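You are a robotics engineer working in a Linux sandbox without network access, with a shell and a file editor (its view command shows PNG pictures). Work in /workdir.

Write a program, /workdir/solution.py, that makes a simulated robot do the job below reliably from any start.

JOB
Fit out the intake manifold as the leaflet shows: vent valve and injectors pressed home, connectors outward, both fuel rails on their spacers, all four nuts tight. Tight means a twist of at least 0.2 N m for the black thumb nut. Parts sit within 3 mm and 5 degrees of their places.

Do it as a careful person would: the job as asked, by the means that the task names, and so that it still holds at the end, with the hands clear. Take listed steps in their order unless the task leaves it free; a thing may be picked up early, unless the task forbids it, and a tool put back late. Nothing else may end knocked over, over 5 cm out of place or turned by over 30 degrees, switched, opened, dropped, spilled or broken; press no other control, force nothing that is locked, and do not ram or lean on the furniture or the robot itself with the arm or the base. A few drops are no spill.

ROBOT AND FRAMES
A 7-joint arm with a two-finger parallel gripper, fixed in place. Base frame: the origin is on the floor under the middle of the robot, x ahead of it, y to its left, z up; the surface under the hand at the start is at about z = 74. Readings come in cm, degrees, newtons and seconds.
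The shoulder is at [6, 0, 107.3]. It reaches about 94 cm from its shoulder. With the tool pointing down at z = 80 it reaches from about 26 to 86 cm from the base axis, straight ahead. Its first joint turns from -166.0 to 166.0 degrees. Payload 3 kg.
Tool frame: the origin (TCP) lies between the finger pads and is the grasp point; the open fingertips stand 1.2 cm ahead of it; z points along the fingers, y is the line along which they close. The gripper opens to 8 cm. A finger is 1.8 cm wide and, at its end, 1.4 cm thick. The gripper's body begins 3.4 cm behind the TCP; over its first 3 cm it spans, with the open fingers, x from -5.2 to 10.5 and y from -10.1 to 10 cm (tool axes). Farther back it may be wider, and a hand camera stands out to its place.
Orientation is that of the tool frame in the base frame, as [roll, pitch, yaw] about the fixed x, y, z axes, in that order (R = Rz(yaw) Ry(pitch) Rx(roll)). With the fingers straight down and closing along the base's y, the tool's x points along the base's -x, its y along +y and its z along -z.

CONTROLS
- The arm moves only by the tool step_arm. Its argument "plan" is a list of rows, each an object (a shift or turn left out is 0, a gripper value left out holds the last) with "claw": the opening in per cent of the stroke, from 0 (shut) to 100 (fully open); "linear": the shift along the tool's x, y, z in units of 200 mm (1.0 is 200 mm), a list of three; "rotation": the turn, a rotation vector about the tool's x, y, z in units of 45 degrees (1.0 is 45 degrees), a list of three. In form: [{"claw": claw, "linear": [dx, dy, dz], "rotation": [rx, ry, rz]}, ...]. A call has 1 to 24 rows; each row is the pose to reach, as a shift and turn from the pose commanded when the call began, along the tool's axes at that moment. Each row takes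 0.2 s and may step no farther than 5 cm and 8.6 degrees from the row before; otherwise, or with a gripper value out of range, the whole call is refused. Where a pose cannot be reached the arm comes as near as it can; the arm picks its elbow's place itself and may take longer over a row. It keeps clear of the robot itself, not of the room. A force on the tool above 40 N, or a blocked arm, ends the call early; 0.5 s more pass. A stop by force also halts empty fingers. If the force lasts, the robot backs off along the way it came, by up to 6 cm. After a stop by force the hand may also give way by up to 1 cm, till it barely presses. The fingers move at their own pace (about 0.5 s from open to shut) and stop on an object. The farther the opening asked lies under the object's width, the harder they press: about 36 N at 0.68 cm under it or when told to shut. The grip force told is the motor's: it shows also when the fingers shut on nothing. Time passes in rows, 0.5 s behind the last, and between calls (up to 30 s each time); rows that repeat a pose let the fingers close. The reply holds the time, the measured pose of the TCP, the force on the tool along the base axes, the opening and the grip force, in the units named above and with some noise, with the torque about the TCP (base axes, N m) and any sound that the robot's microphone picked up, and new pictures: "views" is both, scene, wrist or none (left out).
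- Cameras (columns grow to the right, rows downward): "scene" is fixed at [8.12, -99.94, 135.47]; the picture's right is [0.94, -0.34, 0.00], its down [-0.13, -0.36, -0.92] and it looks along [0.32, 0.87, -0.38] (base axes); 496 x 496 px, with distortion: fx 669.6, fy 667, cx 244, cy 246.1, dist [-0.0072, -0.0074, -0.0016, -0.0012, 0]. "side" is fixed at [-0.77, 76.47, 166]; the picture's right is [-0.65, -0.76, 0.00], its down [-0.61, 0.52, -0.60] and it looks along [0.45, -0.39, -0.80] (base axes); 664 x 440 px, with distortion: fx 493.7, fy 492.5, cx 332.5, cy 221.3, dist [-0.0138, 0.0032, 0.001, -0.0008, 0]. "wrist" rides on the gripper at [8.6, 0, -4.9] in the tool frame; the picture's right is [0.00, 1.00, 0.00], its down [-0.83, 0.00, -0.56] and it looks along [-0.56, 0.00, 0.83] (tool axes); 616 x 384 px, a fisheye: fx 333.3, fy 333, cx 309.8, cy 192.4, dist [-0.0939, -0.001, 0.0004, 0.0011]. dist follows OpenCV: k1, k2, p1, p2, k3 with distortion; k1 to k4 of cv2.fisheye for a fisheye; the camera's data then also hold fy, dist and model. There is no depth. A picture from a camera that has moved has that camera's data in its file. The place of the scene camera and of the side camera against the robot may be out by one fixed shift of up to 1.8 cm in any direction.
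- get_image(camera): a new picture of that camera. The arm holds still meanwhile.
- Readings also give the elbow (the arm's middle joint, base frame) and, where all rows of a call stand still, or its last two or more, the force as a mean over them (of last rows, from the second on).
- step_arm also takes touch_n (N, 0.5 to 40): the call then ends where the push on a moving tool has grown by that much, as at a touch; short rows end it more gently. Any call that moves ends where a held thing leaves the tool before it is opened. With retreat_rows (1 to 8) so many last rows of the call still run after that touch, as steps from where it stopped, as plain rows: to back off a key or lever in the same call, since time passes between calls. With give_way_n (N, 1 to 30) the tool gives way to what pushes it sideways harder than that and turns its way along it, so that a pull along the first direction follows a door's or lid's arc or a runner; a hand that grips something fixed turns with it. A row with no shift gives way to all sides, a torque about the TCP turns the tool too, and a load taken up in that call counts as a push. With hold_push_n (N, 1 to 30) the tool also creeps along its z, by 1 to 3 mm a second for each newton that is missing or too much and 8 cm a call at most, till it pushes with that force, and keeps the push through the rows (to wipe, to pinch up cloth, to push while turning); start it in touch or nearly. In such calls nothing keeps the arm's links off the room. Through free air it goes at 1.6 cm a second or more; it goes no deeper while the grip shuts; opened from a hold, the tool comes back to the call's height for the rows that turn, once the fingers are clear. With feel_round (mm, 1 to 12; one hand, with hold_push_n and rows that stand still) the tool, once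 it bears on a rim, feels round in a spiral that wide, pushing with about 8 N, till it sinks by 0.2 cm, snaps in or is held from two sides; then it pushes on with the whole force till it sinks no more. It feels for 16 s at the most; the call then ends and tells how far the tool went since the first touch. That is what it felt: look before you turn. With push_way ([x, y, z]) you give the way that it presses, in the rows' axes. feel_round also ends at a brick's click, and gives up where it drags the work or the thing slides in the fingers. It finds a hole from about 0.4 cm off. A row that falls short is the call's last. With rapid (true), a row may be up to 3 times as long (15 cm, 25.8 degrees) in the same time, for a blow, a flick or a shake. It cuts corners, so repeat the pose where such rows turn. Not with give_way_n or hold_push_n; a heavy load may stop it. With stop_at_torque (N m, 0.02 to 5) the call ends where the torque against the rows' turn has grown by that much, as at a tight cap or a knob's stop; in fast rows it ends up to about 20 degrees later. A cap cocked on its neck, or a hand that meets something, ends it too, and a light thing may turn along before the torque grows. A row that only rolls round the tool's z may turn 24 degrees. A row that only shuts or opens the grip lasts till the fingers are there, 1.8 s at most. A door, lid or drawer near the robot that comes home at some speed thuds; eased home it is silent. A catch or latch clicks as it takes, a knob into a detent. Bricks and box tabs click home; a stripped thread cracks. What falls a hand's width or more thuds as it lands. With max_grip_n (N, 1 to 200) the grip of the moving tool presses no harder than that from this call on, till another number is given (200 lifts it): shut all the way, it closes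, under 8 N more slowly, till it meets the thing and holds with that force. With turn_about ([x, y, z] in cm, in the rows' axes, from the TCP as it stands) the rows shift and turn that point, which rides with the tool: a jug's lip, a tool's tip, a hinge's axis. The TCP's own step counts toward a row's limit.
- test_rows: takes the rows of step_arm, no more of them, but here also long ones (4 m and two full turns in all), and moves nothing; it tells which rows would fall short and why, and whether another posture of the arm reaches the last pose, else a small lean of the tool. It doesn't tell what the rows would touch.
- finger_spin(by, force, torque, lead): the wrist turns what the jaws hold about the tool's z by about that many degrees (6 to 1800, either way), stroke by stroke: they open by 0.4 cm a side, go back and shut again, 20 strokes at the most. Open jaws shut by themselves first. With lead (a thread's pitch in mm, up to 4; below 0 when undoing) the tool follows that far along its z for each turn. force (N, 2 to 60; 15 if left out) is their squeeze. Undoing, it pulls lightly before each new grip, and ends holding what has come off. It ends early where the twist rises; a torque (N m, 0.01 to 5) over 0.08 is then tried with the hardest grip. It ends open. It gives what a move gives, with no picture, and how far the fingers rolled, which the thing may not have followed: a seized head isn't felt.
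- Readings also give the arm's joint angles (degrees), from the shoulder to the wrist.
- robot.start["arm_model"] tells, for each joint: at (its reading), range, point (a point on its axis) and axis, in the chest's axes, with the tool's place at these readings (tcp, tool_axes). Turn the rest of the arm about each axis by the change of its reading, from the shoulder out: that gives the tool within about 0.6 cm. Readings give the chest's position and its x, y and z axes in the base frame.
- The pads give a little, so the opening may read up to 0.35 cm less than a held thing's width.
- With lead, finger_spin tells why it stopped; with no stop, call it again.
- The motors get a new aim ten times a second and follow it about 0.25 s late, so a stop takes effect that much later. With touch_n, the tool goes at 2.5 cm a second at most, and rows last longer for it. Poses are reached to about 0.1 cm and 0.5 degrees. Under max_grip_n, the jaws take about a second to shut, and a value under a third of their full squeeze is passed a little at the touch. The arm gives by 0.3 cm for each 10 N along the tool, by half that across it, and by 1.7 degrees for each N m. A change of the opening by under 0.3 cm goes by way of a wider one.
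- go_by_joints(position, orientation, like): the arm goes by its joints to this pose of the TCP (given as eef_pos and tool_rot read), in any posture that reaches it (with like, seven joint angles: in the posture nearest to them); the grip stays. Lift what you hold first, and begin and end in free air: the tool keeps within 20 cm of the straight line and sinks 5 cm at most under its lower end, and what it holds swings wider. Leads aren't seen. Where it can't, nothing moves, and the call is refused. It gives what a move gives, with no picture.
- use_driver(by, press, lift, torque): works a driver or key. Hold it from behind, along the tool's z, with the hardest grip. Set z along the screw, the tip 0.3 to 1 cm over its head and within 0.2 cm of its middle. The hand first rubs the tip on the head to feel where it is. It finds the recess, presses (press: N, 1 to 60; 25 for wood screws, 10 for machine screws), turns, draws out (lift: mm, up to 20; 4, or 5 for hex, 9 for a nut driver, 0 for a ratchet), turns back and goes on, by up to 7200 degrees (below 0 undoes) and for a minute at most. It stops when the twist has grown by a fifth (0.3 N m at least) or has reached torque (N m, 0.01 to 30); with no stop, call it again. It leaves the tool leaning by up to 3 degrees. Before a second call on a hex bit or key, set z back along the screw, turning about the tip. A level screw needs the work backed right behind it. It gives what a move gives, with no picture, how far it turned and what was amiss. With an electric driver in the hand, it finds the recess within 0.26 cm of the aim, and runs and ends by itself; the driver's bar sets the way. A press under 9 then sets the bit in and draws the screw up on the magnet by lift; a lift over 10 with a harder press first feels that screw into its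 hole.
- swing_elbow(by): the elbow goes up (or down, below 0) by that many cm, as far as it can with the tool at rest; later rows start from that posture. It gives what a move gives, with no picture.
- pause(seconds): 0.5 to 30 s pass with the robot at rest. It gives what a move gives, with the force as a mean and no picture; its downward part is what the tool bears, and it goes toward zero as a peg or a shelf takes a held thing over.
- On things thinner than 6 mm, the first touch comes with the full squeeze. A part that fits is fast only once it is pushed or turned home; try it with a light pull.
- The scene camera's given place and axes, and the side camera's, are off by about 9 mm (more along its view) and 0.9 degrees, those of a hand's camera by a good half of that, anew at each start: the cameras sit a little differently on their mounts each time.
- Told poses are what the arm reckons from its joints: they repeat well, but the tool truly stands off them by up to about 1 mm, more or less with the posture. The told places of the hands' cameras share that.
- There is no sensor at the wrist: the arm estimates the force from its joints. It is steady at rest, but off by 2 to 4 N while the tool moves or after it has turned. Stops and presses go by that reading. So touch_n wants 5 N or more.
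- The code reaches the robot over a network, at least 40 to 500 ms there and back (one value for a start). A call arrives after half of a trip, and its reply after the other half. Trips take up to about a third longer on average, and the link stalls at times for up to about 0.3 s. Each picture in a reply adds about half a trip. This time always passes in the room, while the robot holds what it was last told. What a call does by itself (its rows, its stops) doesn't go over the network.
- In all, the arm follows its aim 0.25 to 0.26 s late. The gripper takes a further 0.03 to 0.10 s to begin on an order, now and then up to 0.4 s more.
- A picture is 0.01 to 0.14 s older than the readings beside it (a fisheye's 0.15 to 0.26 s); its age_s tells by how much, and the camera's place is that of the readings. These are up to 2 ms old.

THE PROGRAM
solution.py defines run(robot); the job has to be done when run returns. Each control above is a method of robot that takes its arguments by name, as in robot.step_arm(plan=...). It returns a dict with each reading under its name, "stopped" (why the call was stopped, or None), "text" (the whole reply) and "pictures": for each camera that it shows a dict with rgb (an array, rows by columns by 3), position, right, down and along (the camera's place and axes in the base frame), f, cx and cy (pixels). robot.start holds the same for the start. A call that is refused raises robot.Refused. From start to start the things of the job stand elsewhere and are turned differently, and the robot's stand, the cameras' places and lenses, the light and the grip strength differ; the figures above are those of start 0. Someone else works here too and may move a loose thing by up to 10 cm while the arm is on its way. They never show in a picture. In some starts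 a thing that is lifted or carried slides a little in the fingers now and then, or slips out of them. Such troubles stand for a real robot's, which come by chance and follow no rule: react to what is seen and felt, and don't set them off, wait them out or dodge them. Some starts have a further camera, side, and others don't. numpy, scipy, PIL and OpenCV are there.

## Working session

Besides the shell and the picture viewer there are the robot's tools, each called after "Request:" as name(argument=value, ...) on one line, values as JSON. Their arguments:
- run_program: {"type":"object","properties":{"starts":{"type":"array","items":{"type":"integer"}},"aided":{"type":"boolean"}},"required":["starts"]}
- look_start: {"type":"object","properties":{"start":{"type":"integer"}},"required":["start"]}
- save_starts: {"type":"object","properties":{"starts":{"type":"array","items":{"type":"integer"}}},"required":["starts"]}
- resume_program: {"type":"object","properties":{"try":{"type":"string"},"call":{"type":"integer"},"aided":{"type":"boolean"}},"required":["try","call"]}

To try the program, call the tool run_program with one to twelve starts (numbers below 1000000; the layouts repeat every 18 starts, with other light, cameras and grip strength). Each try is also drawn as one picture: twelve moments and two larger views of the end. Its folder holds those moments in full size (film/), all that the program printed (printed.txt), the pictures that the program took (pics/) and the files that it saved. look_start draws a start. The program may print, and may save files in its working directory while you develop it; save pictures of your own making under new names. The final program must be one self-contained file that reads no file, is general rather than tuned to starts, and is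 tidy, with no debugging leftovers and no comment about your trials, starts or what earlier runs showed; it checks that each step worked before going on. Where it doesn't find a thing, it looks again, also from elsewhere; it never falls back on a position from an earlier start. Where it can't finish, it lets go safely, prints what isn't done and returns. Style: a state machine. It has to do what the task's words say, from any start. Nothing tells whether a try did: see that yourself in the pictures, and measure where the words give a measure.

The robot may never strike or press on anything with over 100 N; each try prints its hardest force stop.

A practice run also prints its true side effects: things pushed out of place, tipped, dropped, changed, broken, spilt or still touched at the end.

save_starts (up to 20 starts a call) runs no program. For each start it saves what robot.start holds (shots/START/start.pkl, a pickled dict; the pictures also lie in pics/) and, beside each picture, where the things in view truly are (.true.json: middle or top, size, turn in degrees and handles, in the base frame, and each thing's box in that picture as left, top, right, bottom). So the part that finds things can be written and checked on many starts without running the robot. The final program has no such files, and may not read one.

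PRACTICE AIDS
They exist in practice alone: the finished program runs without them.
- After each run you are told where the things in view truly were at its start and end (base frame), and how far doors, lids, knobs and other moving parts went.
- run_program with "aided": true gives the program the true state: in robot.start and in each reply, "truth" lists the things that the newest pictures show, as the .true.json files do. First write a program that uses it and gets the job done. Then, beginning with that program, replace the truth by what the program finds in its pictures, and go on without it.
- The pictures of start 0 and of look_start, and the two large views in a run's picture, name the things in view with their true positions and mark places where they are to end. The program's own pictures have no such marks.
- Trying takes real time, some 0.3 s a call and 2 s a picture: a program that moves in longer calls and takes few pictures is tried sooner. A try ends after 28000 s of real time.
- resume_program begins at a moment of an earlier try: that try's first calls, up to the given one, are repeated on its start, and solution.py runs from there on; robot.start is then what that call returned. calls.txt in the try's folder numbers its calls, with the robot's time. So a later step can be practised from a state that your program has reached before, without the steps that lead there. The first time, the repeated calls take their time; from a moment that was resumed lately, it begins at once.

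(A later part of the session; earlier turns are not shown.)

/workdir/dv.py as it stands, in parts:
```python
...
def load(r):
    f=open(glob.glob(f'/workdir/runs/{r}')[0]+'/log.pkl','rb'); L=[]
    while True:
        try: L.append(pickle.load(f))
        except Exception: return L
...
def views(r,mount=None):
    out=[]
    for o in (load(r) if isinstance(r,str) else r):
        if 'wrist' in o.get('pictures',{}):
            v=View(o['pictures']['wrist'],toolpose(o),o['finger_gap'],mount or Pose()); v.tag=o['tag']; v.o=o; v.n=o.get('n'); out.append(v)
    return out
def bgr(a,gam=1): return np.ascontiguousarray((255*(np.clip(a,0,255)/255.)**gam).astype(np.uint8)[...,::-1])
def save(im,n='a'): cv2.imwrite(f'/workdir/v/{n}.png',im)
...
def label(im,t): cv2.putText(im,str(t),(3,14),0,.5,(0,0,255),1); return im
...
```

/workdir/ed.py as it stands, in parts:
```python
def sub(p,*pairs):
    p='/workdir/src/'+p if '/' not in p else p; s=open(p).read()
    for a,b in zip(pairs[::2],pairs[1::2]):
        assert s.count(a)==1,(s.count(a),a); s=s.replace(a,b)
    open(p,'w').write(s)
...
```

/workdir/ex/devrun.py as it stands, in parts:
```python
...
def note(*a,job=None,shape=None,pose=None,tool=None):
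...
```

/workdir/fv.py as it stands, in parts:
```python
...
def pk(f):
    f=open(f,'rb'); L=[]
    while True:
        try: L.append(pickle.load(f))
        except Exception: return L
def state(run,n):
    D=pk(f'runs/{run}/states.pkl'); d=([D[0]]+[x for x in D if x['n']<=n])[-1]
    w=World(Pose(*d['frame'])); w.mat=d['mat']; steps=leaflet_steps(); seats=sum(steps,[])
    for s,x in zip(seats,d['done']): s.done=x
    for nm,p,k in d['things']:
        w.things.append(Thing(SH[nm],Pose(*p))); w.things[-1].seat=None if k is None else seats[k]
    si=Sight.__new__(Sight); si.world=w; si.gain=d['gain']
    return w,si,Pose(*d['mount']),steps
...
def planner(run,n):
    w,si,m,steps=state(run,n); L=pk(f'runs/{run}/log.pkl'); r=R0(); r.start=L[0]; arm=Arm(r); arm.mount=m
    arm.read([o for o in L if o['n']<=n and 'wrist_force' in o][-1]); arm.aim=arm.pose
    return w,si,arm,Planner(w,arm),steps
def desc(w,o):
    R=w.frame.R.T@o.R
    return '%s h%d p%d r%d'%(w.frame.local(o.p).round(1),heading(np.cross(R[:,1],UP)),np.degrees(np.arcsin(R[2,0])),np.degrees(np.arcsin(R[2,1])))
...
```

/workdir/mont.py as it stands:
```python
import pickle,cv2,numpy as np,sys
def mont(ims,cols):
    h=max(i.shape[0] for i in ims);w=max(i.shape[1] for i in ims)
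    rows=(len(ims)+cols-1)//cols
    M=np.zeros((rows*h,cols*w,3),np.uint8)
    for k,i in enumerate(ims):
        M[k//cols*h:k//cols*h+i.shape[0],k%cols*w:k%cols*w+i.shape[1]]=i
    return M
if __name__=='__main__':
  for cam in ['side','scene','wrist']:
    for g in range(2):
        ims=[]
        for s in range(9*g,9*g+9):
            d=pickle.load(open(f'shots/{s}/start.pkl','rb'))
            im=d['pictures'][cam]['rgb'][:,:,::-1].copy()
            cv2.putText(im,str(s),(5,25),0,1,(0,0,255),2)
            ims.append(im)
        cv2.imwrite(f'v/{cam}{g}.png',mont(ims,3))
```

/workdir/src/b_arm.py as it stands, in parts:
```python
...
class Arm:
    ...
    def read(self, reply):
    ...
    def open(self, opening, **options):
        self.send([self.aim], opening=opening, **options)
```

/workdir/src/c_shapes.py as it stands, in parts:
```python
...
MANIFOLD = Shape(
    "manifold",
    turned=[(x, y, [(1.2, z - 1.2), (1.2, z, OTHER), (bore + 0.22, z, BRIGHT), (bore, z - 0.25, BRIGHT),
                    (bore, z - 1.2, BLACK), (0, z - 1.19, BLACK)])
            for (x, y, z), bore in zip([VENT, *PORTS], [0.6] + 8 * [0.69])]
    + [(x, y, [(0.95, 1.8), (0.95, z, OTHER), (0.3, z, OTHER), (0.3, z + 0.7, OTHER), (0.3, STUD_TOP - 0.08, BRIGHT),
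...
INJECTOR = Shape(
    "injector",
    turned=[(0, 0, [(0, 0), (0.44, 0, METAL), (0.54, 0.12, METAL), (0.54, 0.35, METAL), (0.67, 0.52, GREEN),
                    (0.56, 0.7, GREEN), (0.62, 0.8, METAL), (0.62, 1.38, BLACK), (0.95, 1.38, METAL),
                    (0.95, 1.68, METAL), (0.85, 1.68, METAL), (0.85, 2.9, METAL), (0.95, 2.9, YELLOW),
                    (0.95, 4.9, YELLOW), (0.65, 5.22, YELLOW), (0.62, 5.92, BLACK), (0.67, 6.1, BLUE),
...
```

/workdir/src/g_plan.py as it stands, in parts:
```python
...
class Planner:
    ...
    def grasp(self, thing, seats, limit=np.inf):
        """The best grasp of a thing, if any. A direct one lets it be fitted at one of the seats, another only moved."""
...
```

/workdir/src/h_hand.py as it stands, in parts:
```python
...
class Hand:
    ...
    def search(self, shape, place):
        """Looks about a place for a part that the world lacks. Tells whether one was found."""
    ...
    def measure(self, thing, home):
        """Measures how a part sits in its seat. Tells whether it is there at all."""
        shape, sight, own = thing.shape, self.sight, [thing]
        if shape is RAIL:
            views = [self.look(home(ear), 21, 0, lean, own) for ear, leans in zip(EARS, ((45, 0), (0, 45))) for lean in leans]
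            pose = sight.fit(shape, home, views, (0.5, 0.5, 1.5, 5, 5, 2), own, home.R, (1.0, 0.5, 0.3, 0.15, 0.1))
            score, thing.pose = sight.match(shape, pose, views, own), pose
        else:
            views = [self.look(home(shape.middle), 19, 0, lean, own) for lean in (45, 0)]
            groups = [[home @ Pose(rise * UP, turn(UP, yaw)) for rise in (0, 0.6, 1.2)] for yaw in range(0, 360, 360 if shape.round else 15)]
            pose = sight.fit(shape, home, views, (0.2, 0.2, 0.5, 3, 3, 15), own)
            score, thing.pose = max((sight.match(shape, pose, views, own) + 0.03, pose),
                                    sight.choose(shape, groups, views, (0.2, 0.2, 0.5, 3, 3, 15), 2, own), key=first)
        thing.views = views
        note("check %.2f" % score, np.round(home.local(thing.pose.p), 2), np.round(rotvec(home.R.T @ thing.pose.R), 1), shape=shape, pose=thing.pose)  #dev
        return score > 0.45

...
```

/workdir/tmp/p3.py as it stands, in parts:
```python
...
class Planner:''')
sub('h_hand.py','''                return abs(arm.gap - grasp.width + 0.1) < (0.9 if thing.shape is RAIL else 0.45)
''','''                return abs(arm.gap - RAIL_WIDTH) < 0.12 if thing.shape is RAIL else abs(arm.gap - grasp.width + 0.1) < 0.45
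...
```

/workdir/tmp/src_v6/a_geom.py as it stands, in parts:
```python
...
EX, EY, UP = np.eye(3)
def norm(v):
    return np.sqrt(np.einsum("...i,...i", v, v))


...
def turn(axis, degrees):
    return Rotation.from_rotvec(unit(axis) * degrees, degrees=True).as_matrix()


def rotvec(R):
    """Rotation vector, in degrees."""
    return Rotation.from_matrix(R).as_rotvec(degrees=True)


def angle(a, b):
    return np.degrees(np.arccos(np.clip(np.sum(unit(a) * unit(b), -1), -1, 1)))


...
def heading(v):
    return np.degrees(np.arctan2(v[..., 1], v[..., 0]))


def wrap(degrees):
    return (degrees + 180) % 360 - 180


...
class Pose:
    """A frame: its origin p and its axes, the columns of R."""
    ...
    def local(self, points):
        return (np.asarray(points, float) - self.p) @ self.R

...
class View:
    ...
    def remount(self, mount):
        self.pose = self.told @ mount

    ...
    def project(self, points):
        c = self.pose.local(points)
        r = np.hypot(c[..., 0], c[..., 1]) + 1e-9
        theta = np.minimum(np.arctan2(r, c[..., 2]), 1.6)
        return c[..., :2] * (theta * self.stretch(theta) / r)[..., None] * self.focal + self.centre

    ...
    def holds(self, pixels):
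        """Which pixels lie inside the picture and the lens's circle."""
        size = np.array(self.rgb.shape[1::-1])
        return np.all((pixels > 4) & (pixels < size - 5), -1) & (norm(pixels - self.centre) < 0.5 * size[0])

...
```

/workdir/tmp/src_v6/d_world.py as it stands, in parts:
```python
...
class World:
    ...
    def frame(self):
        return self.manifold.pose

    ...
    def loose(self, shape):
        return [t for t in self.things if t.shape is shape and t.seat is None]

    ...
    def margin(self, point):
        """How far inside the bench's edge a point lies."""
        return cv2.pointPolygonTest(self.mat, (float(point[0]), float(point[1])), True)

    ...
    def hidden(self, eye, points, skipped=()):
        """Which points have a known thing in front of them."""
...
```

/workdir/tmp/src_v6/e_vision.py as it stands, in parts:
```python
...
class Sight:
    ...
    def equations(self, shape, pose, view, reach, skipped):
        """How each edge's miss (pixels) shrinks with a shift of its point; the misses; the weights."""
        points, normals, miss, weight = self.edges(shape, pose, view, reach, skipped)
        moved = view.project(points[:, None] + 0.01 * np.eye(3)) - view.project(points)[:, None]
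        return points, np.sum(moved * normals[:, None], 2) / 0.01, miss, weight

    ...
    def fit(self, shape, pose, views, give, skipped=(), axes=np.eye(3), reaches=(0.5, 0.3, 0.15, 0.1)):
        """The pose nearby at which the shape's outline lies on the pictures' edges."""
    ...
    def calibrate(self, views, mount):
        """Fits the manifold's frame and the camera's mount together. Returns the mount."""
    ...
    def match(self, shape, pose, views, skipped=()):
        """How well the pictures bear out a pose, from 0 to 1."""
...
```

View /workdir/v/a.png

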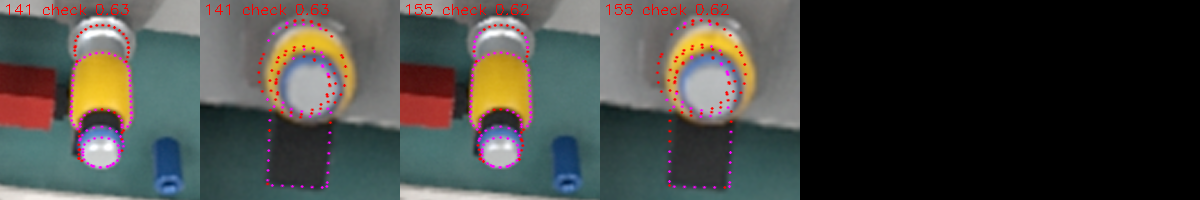

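```bash
cd /workdir && cat dv.py | head -60; cat > c1.py <<'E'
from fv import *
import glob
for run in sorted(glob.glob('runs/032*'))[int(sys.argv[1]):int(sys.argv[2])]:
    run=run[5:]; V=views(run); w,si,m,_=state(run,20)
    print(run,'mount',m.p.round(2),rotvec(m.R).round(2),'frame',w.frame.p.round(2),heading(w.frame.R[:,0]).round(2))
    for v in V: v.remount(m)
    first_=[v for v in V if v.n<=16]
    out=[]
    for v in first_:
        pts,pull,miss,wt=si.equations(MANIFOLD,w.frame,v,0.2,[w.manifold]); out.append('%d:%.2f/%d'%(v.n,np.sqrt((wt*miss**2).sum()/(wt.sum()+1e-9)),wt.sum()))
    print('  ',' '.join(out))
    more=[v for v in V if v.n<=260 and v.gap>7.5 and norm(v.pose.p-w.frame.p)<45]
    m2=si.calibrate(first_+more,m)
    print('   all',len(more),m2.p.round(2),rotvec(m2.R).round(2),'frame',w.frame.p.round(2),heading(w.frame.R[:,0]).round(2))
E
python3 c1.py 0 4 > tmp/o1 & python3 c1.py 4 8 > tmp/o2; wait; cat tmp/o1 tmp/o2
```

```text
"""dev helpers: load logs as Views using the src modules"""
import sys,glob,pickle,types,os,cv2,numpy as np
from mont import mont
np.set_printoptions(precision=2,suppress=True,linewidth=170)
S=types.ModuleType('S'); sys.modules['S']=S; S.LOG=sys.stdout; S.note=lambda *a,**k:print(*a)
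for f in sorted(glob.glob('/workdir/src/*.py')): exec(compile(open(f).read(),f,'exec'),S.__dict__)
globals().update({k:v for k,v in S.__dict__.items() if not k.startswith('__')})
def load(r):
    f=open(glob.glob(f'/workdir/runs/{r}')[0]+'/log.pkl','rb'); L=[]
    while True:
        try: L.append(pickle.load(f))
        except Exception: return L
def toolpose(o): return Pose(o['eef_pos'],Rotation.from_euler('xyz',o['tool_rot'],degrees=True).as_matrix())
def views(r,mount=None):
    out=[]
    for o in (load(r) if isinstance(r,str) else r):
        if 'wrist' in o.get('pictures',{}):
            v=View(o['pictures']['wrist'],toolpose(o),o['finger_gap'],mount or Pose()); v.tag=o['tag']; v.o=o; v.n=o.get('n'); out.append(v)
    return out
def bgr(a,gam=1): return np.ascontiguousarray((255*(np.clip(a,0,255)/255.)**gam).astype(np.uint8)[...,::-1])
def save(im,n='a'): cv2.imwrite(f'/workdir/v/{n}.png',im)
def plane(v,c,w,h,res,ex,ey,grid=0,gam=0.7):
    u=(np.arange(int(w/res)+1)*res-w/2); t=(np.arange(int(h/res)+1)*res-h/2)
    im=bgr(v.sample(v.project(np.array(c)+u[None,:,None]*np.array(ex)+t[:,None,None]*np.array(ey))),gam)
    if grid:
        for a in np.arange(-int(w/2/grid),int(w/2/grid)+1)*grid:
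            for b in np.arange(-int(h/2/grid),int(h/2/grid)+1)*grid:
                cv2.circle(im,(int(round((a+w/2)/res)),int(round((b+h/2)/res))),2 if a==0 or b==0 else 1,(255,0,255),-1)
    return im
def label(im,t): cv2.putText(im,str(t),(3,14),0,.5,(0,0,255),1); return im
SUR={int(d.split('start')[1]):os.path.basename(d) for d in glob.glob('/workdir/runs/00[56]_start*')}
SUR=dict(sorted(SUR.items()))
def P6(x): return Pose(x[:3],Rotation.from_rotvec(x[3:6],degrees=True).as_matrix())
def survey(s):
    x=pickle.load(open('/workdir/cals.pkl','rb'))[s]
    return views(SUR[s],P6(x)),Pose(x[6:9],turn(UP,x[9]))
def overlay(si,shape,pose,v,skipped=(),size=300,half=None,gam=.75,im=None):
    pts,n,miss,w=si.edges(shape,pose,v,0.15,skipped); u=v.project(pts); c=v.project(pose(shape.middle))
    half=half or max(20,1.15*abs(v.project(pose(shape.points))-c).max()); k=size/2/half
    A=np.array([[k,0,size/2-k*c[0]],[0,k,size/2-k*c[1]]])
    im=cv2.warpAffine(bgr(v.rgb*si.gain,gam),A,(size,size),flags=cv2.INTER_CUBIC)
    for p,m,ww in zip(u@A[:,:2].T+A[:,2],miss,w): cv2.circle(im,(int(p[0]*16),int(p[1]*16)),12,(255,0,255) if ww>.3 and abs(m)<1.5 else (0,0,255),-1,cv2.LINE_AA,4)
    return im
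def scene(s):
    x=pickle.load(open('/workdir/cals2.pkl','rb'))[s]
    V=[v for v in views(SUR[s],P6(x)) if v.tag!='shut']; w=World(Pose(x[6:9],turn(UP,x[9])))
    return V,w,Sight(w,[v for v in V if v.tag=='scan2'][0]),P6(x)
032_start126 mount [ 0.43  0.78 -0.75] [ 0.27  0.54 -0.01] frame [50.97 23.97 73.98] -89.96
   0:0.59/446 1:0.59/385 2:0.58/441 3:0.64/429 5:0.67/408 6:0.49/432 8:0.83/456 9:0.65/390 10:0.56/169 11:0.38/33 12:0.63/238 13:0.65/198 14:0.68/281 15:0.78/275
   all 24 [ 0.4   0.68 -0.73] [0.13 0.57 0.02] frame [50.97 23.98 73.95] -89.98
032_start129 mount [ 0.26 -0.29  1.7 ] [ 0.05  0.06 -0.33] frame [ 24.65 -47.36  74.09] -135.01
   0:0.77/139 1:0.63/413 2:0.62/458 3:0.62/451 5:0.69/446 6:0.66/477 7:0.76/493 8:0.63/211 9:0.56/277 10:0.69/140 11:0.67/257 12:0.66/35 13:0.40/172 14:0.56/419 16:2.65/43
   all 28 [ 0.22 -0.3   1.76] [ 0.06  0.13 -0.33] frame [ 24.66 -47.36  74.03] -135.0
032_start130 mount [ 0.36 -0.03 -0.09] [-0.2   0.14  0.56] frame [47.38 31.8  74.1 ] -45.0
   0:0.59/446 1:0.54/467 2:0.56/449 3:0.60/469 5:0.56/498 6:0.56/510 7:0.72/499 8:0.61/313 9:0.53/316 10:0.53/162 11:0.48/255 12:0.82/145 13:0.51/238 14:0.65/437 15:1.40/86
   all 27 [ 0.33 -0.02 -0.03] [-0.16  0.18  0.55] frame [47.38 31.81 74.03] -44.98
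032_start132 mount [ 0.15  0.43 -0.15] [-0.42 -0.09 -0.21] frame [40.96 14.02 74.03] -90.02
   0:0.82/377 1:0.67/257 2:0.53/467 3:0.56/408 5:0.54/444 6:0.49/449 7:0.58/392 8:0.44/189 9:0.43/46 10:0.53/256 11:0.45/178 12:0.63/251 13:0.73/309 15:1.85/127
   all 23 [ 0.1   0.36 -0.13] [-0.53 -0.02 -0.22] frame [40.96 14.01 74.  ] -89.99
032_start133 mount [-0.09  0.26 -1.4 ] [-0.65  0.16 -0.95] frame [33.12 46.07 74.17] -44.85
   0:0.79/392 1:0.62/400 2:0.59/419 3:0.77/343 5:0.78/380 6:0.56/347 8:1.04/413 9:0.66/387 10:0.67/232 11:0.72/54 12:0.72/174 13:0.63/137 14:0.56/287 15:0.69/295
   all 31 [ 0.04  0.2  -1.37] [-0.73 -0.02 -0.89] frame [33.15 46.06 74.12] -45.01
032_start134 mount [-0.45 -0.27 -0.04] [-0.12 -0.14 -0.36] frame [54.37 17.61 73.98] -45.02
   0:0.62/522 1:0.57/438 2:0.50/459 3:0.56/463 5:0.60/450 6:0.53/503 7:0.78/498 8:0.67/227 9:0.56/316 10:0.53/167 11:0.63/280 12:0.78/48 13:0.43/203 14:0.54/448 15:1.52/65
   all 24 [-0.49 -0.28 -0.07] [-0.15 -0.07 -0.36] frame [54.38 17.61 74.01] -45.01
032_start136 mount [ 0.3  -0.21  0.48] [ 0.31 -0.07 -0.32] frame [ 55.97 -20.93  73.93] -90.06
   0:0.72/351 1:0.72/228 2:0.59/448 3:0.53/471 5:0.69/439 6:0.62/454 7:0.83/462 8:0.77/222 9:0.52/305 10:0.50/137 11:0.61/263 12:0.85/92 13:0.49/198 14:0.64/422 15:1.22/84
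   all 25 [ 0.28 -0.22  0.47] [ 0.28 -0.04 -0.33] frame [ 55.97 -20.93  73.94] -90.06
032_start139 mount [ 0.52  0.3  -0.11] [-0.01 -0.02  0.13] frame [50.96 -6.07 74.1 ] -90.09
   0:0.70/446 1:0.69/365 2:0.57/404 3:0.63/434 5:0.71/407 6:0.55/445 7:0.90/450 8:0.69/289 9:0.67/256 10:0.56/142 11:0.57/226 12:0.60/61 13:0.53/208 14:0.68/361 15:0.00/0
   all 27 [ 0.48  0.24 -0.06] [-0.08  0.05  0.11] frame [50.97 -6.07 74.05] -90.05
```

```bash
cd /workdir && cat > c2.py <<'E'
from fv import *
import time
for run in sys.argv[1:]:
    V=views(run); w,si,m,_=state(run,20)
    print(run,'mount',m.p.round(2),rotvec(m.R).round(2),'frame',w.frame.p.round(2),heading(w.frame.R[:,0]).round(2))
    for v in V: v.remount(m)
    F=[v for v in V if 0<v.n and v.tag=='LOCATE'][1:]
    for k in range(4):
        t=time.time(); m=si.calibrate(F,m)
        print('   again',len(F),m.p.round(2),rotvec(m.R).round(2),'frame',w.frame.p.round(2),heading(w.frame.R[:,0]).round(2),time.time()-t)
E
python3 c2.py 032_start133 032_start139 032_start126
```

```text
032_start133 mount [-0.09  0.26 -1.4 ] [-0.65  0.16 -0.95] frame [33.12 46.07 74.17] -44.85
   again 12 [-0.09  0.26 -1.4 ] [-0.65  0.16 -0.95] frame [33.12 46.07 74.17] -44.85 1.1392393112182617
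   again 12 [-0.09  0.26 -1.4 ] [-0.65  0.16 -0.95] frame [33.12 46.07 74.17] -44.85 1.096405029296875
   again 12 [-0.09  0.26 -1.4 ] [-0.65  0.16 -0.95] frame [33.12 46.07 74.17] -44.85 1.1800029277801514
   again 12 [-0.09  0.26 -1.4 ] [-0.65  0.16 -0.95] frame [33.12 46.07 74.17] -44.85 1.167768955230713
032_start139 mount [ 0.52  0.3  -0.11] [-0.01 -0.02  0.13] frame [50.96 -6.07 74.1 ] -90.09
   again 12 [ 0.52  0.3  -0.11] [-0.01 -0.02  0.13] frame [50.96 -6.07 74.1 ] -90.09 1.0780870914459229
   again 12 [ 0.52  0.3  -0.11] [-0.01 -0.02  0.13] frame [50.96 -6.07 74.1 ] -90.09 1.0760035514831543
   again 12 [ 0.52  0.3  -0.11] [-0.01 -0.02  0.13] frame [50.96 -6.07 74.1 ] -90.09 1.0683388710021973
   again 12 [ 0.52  0.3  -0.11] [-0.01 -0.02  0.13] frame [50.96 -6.07 74.1 ] -90.09 1.083810567855835
032_start126 mount [ 0.43  0.78 -0.75] [ 0.27  0.54 -0.01] frame [50.97 23.97 73.98] -89.96
   again 12 [ 0.43  0.78 -0.75] [ 0.27  0.54 -0.01] frame [50.97 23.97 73.98] -89.97 0.830690860748291
   again 12 [ 0.43  0.78 -0.75] [ 0.27  0.54 -0.01] frame [50.97 23.97 73.98] -89.97 0.8330941200256348
   again 12 [ 0.43  0.78 -0.75] [ 0.27  0.54 -0.01] frame [50.97 23.97 73.98] -89.97 0.8549759387969971
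   again 12 [ 0.43  0.78 -0.75] [ 0.27  0.54 -0.01] frame [50.97 23.97 73.98] -89.97 0.878523588180542
```

```bash
cd /workdir && cat > c3.py <<'E'
from fv import *
import glob
for run in sys.argv[1:]:
    V=views(run); E=[]
    for n,k,nm,p,R in pk(f'runs/{run}/fits.pkl'):
        if k.startswith('check') and nm=='injector' and float(k.split()[1])>0.5:
            w,si,m,_=state(run,n); pose=Pose(p,R); sk=[t for t in w.things if t.shape is INJECTOR and norm(t.middle-pose(INJECTOR.middle))<3]
            vs=[v for v in V if v.n<=n][-2:]
            for v in vs: v.remount(m)
            T=[t for t in vs[-1].o.get('truth',[]) if 'injector' in t['name'] and norm(t['centre']-pose(INJECTOR.middle))<2]
            if not T: continue
            top=si.fit(INJECTOR,pose,vs[-1:],(0.3,0.3,0.01,0.01,0.01,15),sk,reaches=(0.3,0.15,0.1,0.1))
            up=Pose(pose.p,turn(UP,heading(pose.R[:,0])))
            top2=si.fit(INJECTOR,up,vs[-1:],(0.3,0.3,0.2,2,2,15),sk,reaches=(0.3,0.15,0.1,0.1))
            E.append([wrap(heading(o.R[:,0])+180-T[0]['yaw']) for o in (pose,top,top2)]+[angle(vs[-1].pose.p-pose.p,UP)])
    E=np.array(E); print(run,len(E),'rms',np.sqrt((E[:,:3]**2).mean(0)),'max',abs(E).max(0))
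E
python3 c3.py 032_start126 032_start129 032_start130 032_start132 032_start133 028_start109 028_start113 > tmp/o1 & python3 c3.py 032_start134 032_start136 032_start139 028_start114 028_start118 028_start119 028_start122 > tmp/o2; wait; cat tmp/o1 tmp/o2
```

```text
032_start126 16 rms [0.82 0.59 0.68] max [ 2.03  1.24  1.48 13.62]
032_start129 16 rms [0.73 0.55 0.58] max [ 1.44  1.18  1.74 15.5 ]
032_start130 18 rms [0.91 0.71 0.69] max [1.87 1.68 1.59 6.52]
032_start132 16 rms [0.87 0.56 0.45] max [1.75 1.1  1.02 3.49]
032_start133 16 rms [4.27 0.65 0.65] max [ 6.2   1.02  1.05 14.49]
028_start109 21 rms [0.48 0.35 0.41] max [1.06 0.84 0.88 4.49]
028_start113 19 rms [0.74 0.82 0.68] max [ 1.59  1.51  1.33 14.83]
032_start134 8 rms [1.15 1.06 1.06] max [ 2.83  2.63  2.74 15.26]
032_start136 18 rms [0.93 0.75 0.67] max [ 2.23  1.96  2.21 15.85]
032_start139 17 rms [0.64 0.63 0.63] max [1.21 1.22 0.96 3.45]
028_start114 29 rms [1.18 0.76 0.52] max [2.35 1.52 1.39 3.08]
028_start118 18 rms [0.45 0.46 0.41] max [ 1.04  1.06  1.13 14.86]
028_start119 20 rms [0.9  0.85 0.8 ] max [ 1.72  1.68  1.91 15.77]
028_start122 19 rms [0.68 0.66 0.61] max [1.79 1.27 1.3  6.43]
```

```bash
cd /workdir && cp -r src tmp/src_v7 && python3 - <<'E'
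from ed import *
sub('h_hand.py','''        thing.views = views
        note("check''','''        if shape is INJECTOR:  # its turn is read from above alone, since two pictures may disagree about its place
            upright = Pose(thing.pose.p, turn(UP, heading(thing.pose.R[:, 0])))
            pose = sight.fit(shape, upright, views[-1:], (0.3, 0.3, 0.2, 2, 2, 15), own, reaches=(0.3, 0.15, 0.1, 0.1))
            thing.pose = thing.pose @ Pose(R=turn(UP, heading(upright.R.T @ pose.R[:, 0])))
        thing.views = views
        note("check''')
E
cat > st3.py <<'E'
import glob,re
rows=[]
for d in sorted(glob.glob('runs/016*')+glob.glob('runs/028*')+glob.glob('runs/032*')):
    try: L=open(d+'/log.txt').read().split('\n')
    except: continue
    g=c=None; k=0
    for i,l in enumerate(L):
        if l.startswith('confirm'): c=l
        if l.startswith('grasp'): g=l; k=0; g0=None
        if "'max_grip_n': 200" in l and g and g0 is None: g0=float(re.search(r'gap=([\d.]+)',l)[1])
        if "'max_grip_n': 3}" in l:
            k+=1
            gp=lambda l:re.search(r'gap=([\d.]+/\d+)',l)[1]
            z=float(re.search(r'\[(.*?)\]',g)[1].split()[2]); m=re.search(r'at \[(.*?)\] t(\d+)',c); z0=float(m[1].split()[2])
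            lost='left the tool' in L[i+1] or any('slipped' in x for x in L[i+1:i+5])
            h=[x for x in L[i+1:i+6] if x.startswith('hold')]
            if k==1 or lost: rows.append((round(z-z0,1),d[5:],re.match(r'  #(\d+)',l)[1],k,'t'+m[2],g.split()[2],g.split()[-2:],g0,gp(L[i-1]),gp(l),gp(L[i+2]),'LOST' if lost else h[0][5:52] if h else ''))
print(len(rows))
import collections
print(collections.Counter((r[0],r[-1]=='LOST') for r in rows))
for r in sorted(rows):
    if r[0]>0.7 or r[-1]=='LOST' or r[7]<3.3: print(*r)
E
python3 st3.py
```

```text
193
Counter({(0.6, False): 55, (0.5, False): 51, (0.7, False): 33, (0.9, False): 17, (0.8, False): 13, (1.0, False): 10, (1.8, False): 3, (1.5, False): 2, (1.0, True): 2, (1.1, False): 2, (0.5, True): 1, (0.9, True): 1, (0.3, False): 1, (-0.3, False): 1, (1.1, True): 1})
-0.3 032_start133 124 1 t91 w1.9/3.6 ['p-9', 'r-1'] 1.78 1.78/34 1.83/5 1.81/34 0.80 [0.13 0.13 0.44] slant 24.2 [0.52 6.26] at
0.5 016_start3 207 2 t91 w3.7/5.0 ['p0', 'r0'] 3.46 3.55/32 3.58/5 3.52/32 LOST
0.6 016_start4 376 1 t90 w1.6/2.0 ['p0', 'r0'] 1.5 1.48/42 1.55/5 1.53/42 0.66 [ 0.49  0.01 -0.46] slant -22.8 [0.29 5.53
0.6 032_start136 446 1 t91 w1.6/3.0 ['p0', 'r0'] 1.48 1.48/40 1.56/5 1.52/40 0.86 [-0.59  0.08 -0.25] slant 35.7 [0.24 7.74]
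0.8 016_start10 45 1 t90 w3.7/4.6 ['p29', 'r0'] 3.5 3.50/28 3.58/5 3.46/26 0.85 [-0.26  0.87  0.66] slant 12.9 [ 0.5  13.1
0.8 016_start12 188 1 t6 w1.9/3.4 ['p-9', 'r0'] 1.8 1.80/42 1.87/5 1.80/43 0.79 [-0.11  0.09  0.02] slant 1.3 [0.1  4.23] 
0.8 016_start4 108 1 t90 w3.7/5.0 ['p19', 'r0'] 3.47 3.46/41 3.54/5 3.46/39 0.78 [-0.53 -0.79  0.89] slant -27.1 [ 0.94 12.
0.8 016_start6 258 1 t90 w3.7/5.0 ['p0', 'r5'] 3.52 3.52/26 3.59/4 3.54/24 0.85 [-0.08 -0.83  0.83] slant 21.9 [0.18 6.57]
0.8 028_start109 299 1 t90 w3.7/5.0 ['p9', 'r-1'] 3.5 3.50/26 3.56/4 3.56/24 0.84 [0.   0.94 0.59] slant 22.3 [0.4  5.68] at
0.8 028_start109 400 1 t89 w1.6/3.0 ['p19', 'r0'] 1.49 1.49/26 1.55/4 1.55/26 0.87 [-0.64  0.03 -0.14] slant 24.9 [0.1  3.17]
0.8 028_start113 383 1 t90 w1.6/3.0 ['p29', 'r0'] 1.51 1.51/24 1.56/3 1.53/24 0.83 [-0.6  -0.06 -0.09] slant 14.7 [ 0.39 14.2
0.8 028_start113 61 1 t89 w3.7/5.0 ['p19', 'r0'] 3.5 3.50/24 3.58/4 3.47/23 0.76 [-0.16 -0.77  0.91] slant -23.4 [0.33 8.34
0.8 028_start118 51 1 t90 w3.7/4.6 ['p29', 'r0'] 3.51 3.51/21 3.57/4 3.54/20 0.85 [-0.32  0.92  0.32] slant 13.5 [0.37 6.98]
0.8 032_start130 124 1 t90 w3.7/5.0 ['p19', 'r0'] 3.46 3.46/41 3.54/5 3.46/38 0.77 [-0.42 -0.81  1.01] slant -20.5 [ 0.61 10.
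0.8 032_start134 85 1 t90 w3.7/5.0 ['p0', 'r0'] 3.45 3.45/36 3.51/4 3.45/33 0.87 [-0.02  0.96  1.01] slant 18.9 [0.24 9.79]
0.8 032_start136 188 1 t89 w3.7/5.0 ['p0', 'r1'] 3.46 3.44/40 3.54/5 3.54/37 0.84 [-0.11 -0.8   0.53] slant 23.9 [0.32 6.16]
0.8 032_start139 45 1 t91 w3.7/5.0 ['p0', 'r0'] 3.48 3.48/23 3.55/4 3.48/22 0.80 [0.06 0.9  0.82] slant 19.5 [ 0.34 10.1 ] 
0.9 016_start10 422 1 t0 w1.6/3.0 ['p39', 'r0'] 1.54 1.54/29 1.58/3 1.56/28 0.77 [ 0.1   0.05 -0.05] slant -34.0 [ 1.11 34.
0.9 016_start11 235 1 t89 w3.6/5.0 ['p19', 'r-3'] 3.43 3.43/39 3.50/5 3.43/35 0.76 [-0.25 -0.79  1.03] slant -20.6 [0.23 3.82
0.9 016_start4 281 1 t89 w3.6/5.0 ['p-9', 'r-3'] 3.43 3.43/42 3.52/5 3.45/38 0.80 [ 0.07 -0.8   0.8 ] slant -14.3 [0.24 4.71
0.9 016_start6 110 1 t26 w1.9/3.4 ['p19', 'r0'] 1.84 1.84/26 1.89/4 1.84/26 0.78 [0.1  0.05 0.1 ] slant -12.1 [0.06 1.1 ] a
0.9 016_start9 190 1 t90 w3.6/4.0 ['p-9', 'r-4'] 3.45 3.45/30 3.50/5 3.45/28 0.82 [ 0.09 -0.83  0.89] slant -18.6 [0.18 3.12
0.9 016_start9 308 1 t90 w3.6/5.0 ['p-9', 'r-4'] 3.45 3.45/30 3.50/6 3.45/28 0.80 [ 0.07 -0.83  0.82] slant -18.5 [0.16 2.22
0.9 016_start9 72 1 t90 w3.6/4.6 ['p-9', 'r2'] 3.45 3.45/30 3.52/5 3.45/28 0.85 [0.1  0.86 1.06] slant 21.8 [0.24 6.52] at
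0.9 028_start109 45 1 t24 w1.9/3.4 ['p9', 'r3'] 1.82 1.82/26 1.88/3 1.82/26 0.79 [-0.08  0.07  0.2 ] slant -1.2 [0.32 1.54]
0.9 028_start118 394 1 t1 w1.6/3.0 ['p39', 'r0'] 1.56 1.56/21 1.59/2 1.56/21 0.81 [-0.99  0.05  0.67] slant -29.6 [ 1.64 17.
0.9 028_start118 432 1 t91 w1.6/3.0 ['p9', 'r0'] 1.5 1.50/21 1.59/4 1.56/21 0.88 [-0.55  0.06  0.13] slant 30.6 [0.14 2.64]
0.9 028_start121 123 1 t90 w3.6/5.0 ['p9', 'r-5'] 3.42 3.35/38 3.43/4 0.00/29 LOST
0.9 028_start121 199 1 t90 w3.6/5.0 ['p0', 'r-3'] 3.43 3.43/38 3.52/4 3.47/35 0.79 [-0.02 -0.78  0.67] slant -21.7 [0.34 4.04
0.9 028_start121 69 1 t90 w3.6/5.0 ['p19', 'r-4'] 3.43 3.43/38 3.52/5 3.45/35 0.76 [-0.35 -0.82  1.06] slant -27.6 [ 0.75 10.
0.9 032_start126 156 1 t90 w3.6/5.0 ['p9', 'r-3'] 3.43 3.43/35 3.51/4 3.45/32 0.80 [-0.12 -0.77  0.88] slant -20.6 [0.18 5.38
0.9 032_start130 241 1 t90 w3.6/5.0 ['p-9', 'r1'] 3.46 3.46/41 3.54/6 3.46/38 0.79 [0.11 0.87 0.65] slant -18.0 [0.14 5.06] a
0.9 032_start132 90 1 t26 w1.9/3.4 ['p19', 'r0'] 1.83 1.83/23 1.89/3 1.83/23 0.79 [-0.05  0.04  0.03] slant -12.0 [0.02 0.51
0.9 032_start136 408 1 t0 w1.6/3.0 ['p39', 'r0'] 1.52 1.52/40 1.58/6 1.52/40 0.72 [-0.6   0.03  0.2 ] slant -28.8 [ 1.16 17.
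0.9 032_start139 340 1 t90 w3.6/4.0 ['p-9', 'r-4'] 3.45 3.45/23 3.52/4 3.48/22 0.75 [ 0.08 -0.73  0.47] slant -14.5 [0.22 6.13
1.0 016_start0 46 1 t89 w3.7/5.0 ['p-9', 'r-2'] 3.48 3.48/36 3.57/5 3.44/33 0.84 [0.06 0.84 1.14] slant 19.1 [ 0.16 10.12] 
1.0 016_start0 84 1 t89 w3.7/5.0 ['p-9', 'r-2'] 3.48 3.48/36 3.57/4 3.45/33 0.85 [0.07 0.87 1.05] slant 20.7 [0.19 9.8 ] at
1.0 016_start11 141 1 t91 w3.6/5.0 ['p-19', 'r0'] 3.46 3.46/39 3.56/5 3.46/37 0.73 [ 0.05 -0.75  0.24] slant -13.4 [0.45 5.  
1.0 016_start12 171 1 t59 w1.9/3.4 ['p0', 'r0'] 1.78 1.78/43 1.87/5 0.00/11 LOST
1.0 016_start12 330 1 t57 w1.9/3.4 ['p-19', 'r0'] 1.8 1.80/43 1.87/5 1.80/43 0.76 [-0.06  0.06  0.11] slant 11.1 [ 0.12 10.8
1.0 028_start114 116 1 t26 w1.9/3.4 ['p19', 'r0'] 1.84 1.84/21 1.87/4 1.84/21 0.78 [-0.06  0.04  0.15] slant -11.0 [0.16 5.84
1.0 028_start114 265 1 t89 w3.6/5.0 ['p0', 'r-3'] 3.46 3.46/21 3.53/4 3.49/20 0.85 [ 0.02 -0.78  0.62] slant 23.1 [0.51 5.28]
1.0 028_start119 113 1 t90 w3.6/5.0 ['p-19', 'r0'] 3.48 3.48/42 3.55/5 3.53/39 0.74 [-0.18 -0.86  0.21] slant -16.5 [0.55 6.96
1.0 028_start119 175 1 t90 w3.6/5.0 ['p-9', 'r1'] 3.46 3.46/42 3.53/5 3.46/39 0.76 [ 0.11 -0.78  0.47] slant -19.2 [0.2  2.08
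1.0 028_start122 133 1 t90 w3.7/5.0 ['p-19', 'r-2'] 3.51 3.51/22 3.57/3 3.48/21 0.86 [0.11 0.88 1.14] slant 21.3 [ 0.27 13.2 ] 
1.0 032_start133 247 1 t92 w3.7/5.0 ['p-9', 'r2'] 3.49 3.49/34 3.58/4 3.53/32 0.74 [-0.18 -0.7  -0.17] slant -13.0 [0.92 5.16
1.0 032_start139 127 1 t89 w3.6/5.0 ['p9', 'r-4'] 3.45 3.40/21 3.45/4 0.00/17 LOST
1.1 028_start119 283 1 t90 w3.7/5.0 ['p9', 'r5'] 3.48 3.48/43 3.55/5 3.51/39 0.82 [-0.09 -0.84  0.84] slant -17.7 [0.15 3.02
1.1 032_start133 232 1 t59 w1.9/3.2 ['p0', 'r0'] 1.79 1.79/34 1.88/4 0.00/13 LOST
1.1 032_start134 239 1 t58 w1.9/3.4 ['p9', 'r0'] 1.83 1.80/36 1.89/4 1.80/36 0.59 [ 0.78  0.13 -0.25] slant -32.3 [ 2.62 50.
1.5 016_start11 62 1 t58 w1.9/3.4 ['p19', 'r-8'] 1.78 1.78/38 1.85/4 1.78/39 0.72 [-0.17  0.07  0.45] slant -1.8 [0.18 5.38]
1.5 028_start119 45 1 t58 w1.9/3.4 ['p29', 'r-8'] 1.81 1.81/43 1.86/5 1.81/42 0.77 [-0.29  0.06  0.3 ] slant 3.7 [0.25 6.7 ] 
1.8 016_start6 73 1 t59 w1.9/2.8 ['p19', 'r8'] 1.8 1.80/26 1.85/4 1.80/26 0.77 [-0.61  0.06  0.9 ] slant -11.2 [0.09 4.46
1.8 028_start114 73 1 t59 w1.9/2.8 ['p19', 'r8'] 1.8 1.80/21 1.87/3 1.80/21 0.82 [-0.4   0.04  0.95] slant 13.0 [0.11 1.6 ]
1.8 032_start132 60 1 t59 w1.9/2.8 ['p19', 'r8'] 1.8 1.80/23 1.86/3 1.80/23 0.82 [-0.39  0.04  0.95] slant 11.6 [0.14 1.99]
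```

```bash
cd /workdir && ls runs | grep -E "start(2|20|38|56)$"; cat > c4.py <<'E'
from fv import *
run=sys.argv[1]; V=views(run); w,si,m,_=state(run,20)
for v in V: v.remount(m)
T={tuple(t['centre']):t for v in V[:14] for t in v.o.get('truth',[])}
for c,t in T.items():
    l=w.frame.local(np.array(c))
    if abs(l[0])<23 and abs(l[1])<13.5: print(t['name'],l,t['yaw'],t['tilt'],t.get('size'))
    if 'spacer' in t['name'] and abs(l[0])<21 and abs(l[1])<12: P=np.array(c)
print(heading(w.frame.R[:,0]),w.frame.p)
ims=[]
for v in sorted([v for v in V if v.holds(v.project(P))],key=lambda v:norm(v.pose.p-P)+30*w.hidden(v.pose.p,P[None]+0.5*UP)[0])[:24:2]:
    c=v.project(P); half=9*v.focal[0]/norm(v.pose.p-P); k=150/half
    im=cv2.warpAffine(bgr(v.rgb*si.gain,.55),np.array([[k,0,150-k*c[0]],[0,k,150-k*c[1]]]),(300,300),flags=cv2.INTER_CUBIC); ims.append(label(im,v.n))
save(mont(ims,4))
E
python3 c4.py $(ls runs | grep -E "start(2|20|38|56)$" | tail -1)
```

```text
005_start2Traceback (most recent call last):
  File "/workdir/c4.py", line 2, in <module>
    run=sys.argv[1]; V=views(run); w,si,m,_=state(run,20)
                                            ~~~~~^^^^^^^^
  File "/workdir/fv.py", line 10, in state
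    D=pk(f'runs/{run}/states.pkl'); d=([D[0]]+[x for x in D if x['n']<=n])[-1]
  File "/workdir/fv.py", line 5, in pk
    f=open(f,'rb'); L=[]
FileNotFoundError: [Errno 2] No such file or directory: 'runs/005_start2/states.pkl'
```

View /workdir/v/a.png

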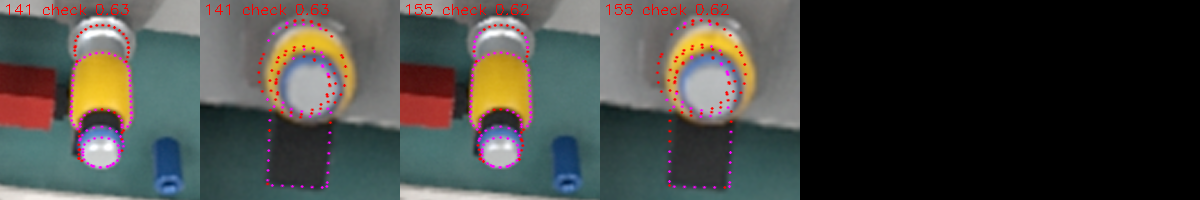

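```bash
cd /workdir && sed -i 's/^run=sys.argv\[1\].*/V,w,si,m=scene(2)/; s/V\[:14\]/V/; s/\[:24:2\]/[:8]/' c4.py && python3 c4.py && python3 - <<'E'
import json,glob
for s in (2,20):
    for f in glob.glob(f'/workdir/shots/{s}/pics/*.true.json'):
        d=json.load(open(f)); d=d if isinstance(d,list) else d.get('things',d)
        print(s,f[-16:],[(t['name'][-6:],t.get('centre')) for t in d if 'spacer' in t['name'] or 'manif' in t['name']])
E
```

```text
rail spacer [1.82 6.07 1.5 ] 78.0 0 [1.6, 1.6, 3.0]
-45.05347551168363 [57.92 28.2  74.  ]
2 _wrist.true.json [('spacer', [56.2, 4.5, 75.5]), ('spacer', [60.8, 3.2, 75.5]), ('spacer', [60.3, -2.5, 75.5])]
2 0_side.true.json [('spacer', [56.2, 4.5, 75.5]), ('spacer', [60.8, 3.2, 75.5]), ('spacer', [60.3, -2.5, 75.5])]
2 _scene.true.json [('spacer', [56.2, 4.5, 75.5]), ('spacer', [60.8, 3.2, 75.5]), ('spacer', [60.3, -2.5, 75.5])]
20 _wrist.true.json [('spacer', [56.2, 4.5, 75.5]), ('spacer', [60.8, 3.2, 75.5]), ('spacer', [60.3, -2.5, 75.5])]
20 0_side.true.json [('spacer', [56.2, 4.5, 75.5]), ('spacer', [60.8, 3.2, 75.5]), ('spacer', [60.3, -2.5, 75.5])]
20 _scene.true.json [('spacer', [56.2, 4.5, 75.5]), ('spacer', [60.8, 3.2, 75.5]), ('spacer', [60.3, -2.5, 75.5])]
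```

View /workdir/v/a.png

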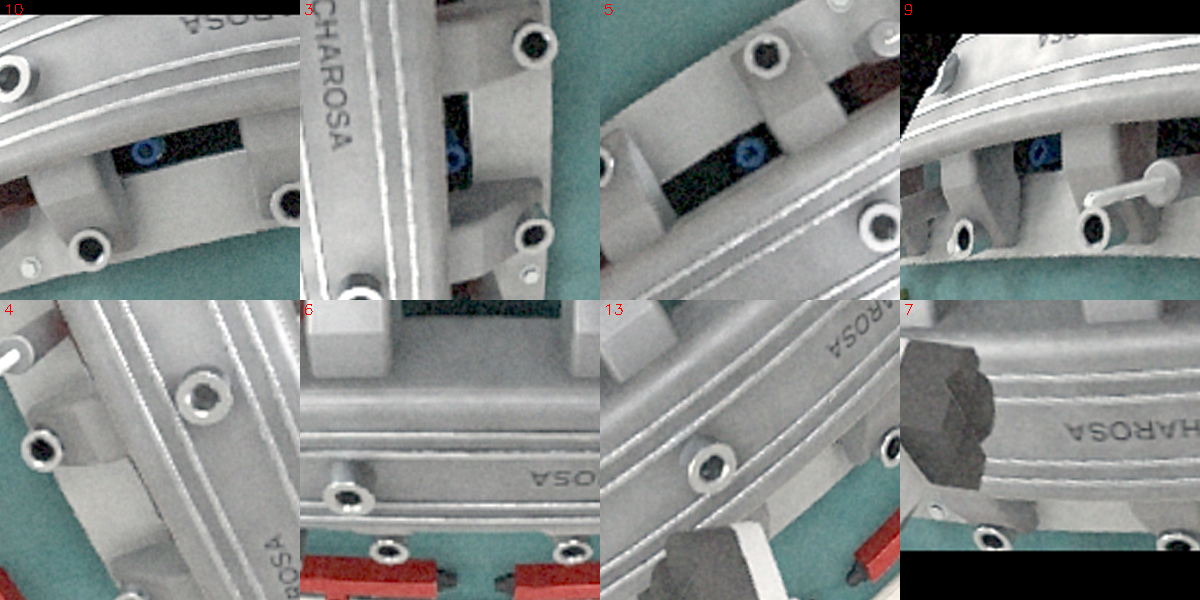

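```bash
cd /workdir && python3 -c "import mujoco" ; python3 -c "import pybullet"; cat > g27.py <<'E'
from fv import *
run,n=sys.argv[1],int(sys.argv[2])
w,si,arm,pl,steps=planner(run,n)
seats=next(filter(None,([s for s in st if not s.done] for st in steps)))
for t in w.loose(seats[0].shape):
    g=pl.grasp(t,seats)
    print(w.frame.local(t.middle),'axis',w.frame.R.T@t.pose.axis,'con',w.frame.R.T@t.pose.R[:,1],'margin %.1f'%w.margin(t.middle), g and ('c%.1f w%.1f/%.1f'%(g.cost,g.width,g.opening),desc(w,g.pose),'off %.0f'%(angle(g.pose.R[:,1],t.pose.axis)-90),t.pose.local(g.pose.p)))
E
python3 g27.py 032_start133 265; cat ed.py
```

```text
[-13.43 -16.43   0.97] axis [-0.38  0.92 -0.  ] con [ 0.91  0.38 -0.17] margin 5.1 ('c10.1 w1.9/3.4', '[-13.1 -19.2   1.3] h119 p0 r0', 'off 8', array([0.21, 0.07, 0.61]))
[-39.28   1.41   0.91] axis [-0.02  1.   -0.  ] con [ 0.99  0.02 -0.15] margin 19.2 ('c8.5 w6.6/8.0', '[-40.1   1.4   1.4] h-180 p0 r0', 'off 89', array([ 0.4 , -0.06,  3.3 ]))
[-17.23 -15.52   0.98] axis [-0.71  0.7  -0.  ] con [ 0.69  0.7  -0.18] margin 6.0 None
def sub(p,*pairs):
    p='/workdir/src/'+p if '/' not in p else p; s=open(p).read()
    for a,b in zip(pairs[::2],pairs[1::2]):
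        assert s.count(a)==1,(s.count(a),a); s=s.replace(a,b)
    open(p,'w').write(s)
def fn(p,name,new):
    """replace a def (method or function) by new text"""
    import re
    p='/workdir/src/'+p; s=open(p).read(); m=list(re.finditer(r'^( *)def %s\('%name,s,re.M)); assert len(m)==1,(name,len(m)); m=m[0]
    e=re.compile(r'\n+(?= {0,%d}\S)|\n*\Z'%len(m[1])).search(s,m.end())
    open(p,'w').write((s[:m.start()]+new.strip('\n') if new.strip() else s[:m.start()].rstrip('\n'))+s[e.start():])Traceback (most recent call last):
  File "<string>", line 1, in <module>
    import pybullet
ModuleNotFoundError: No module named 'pybullet'
```

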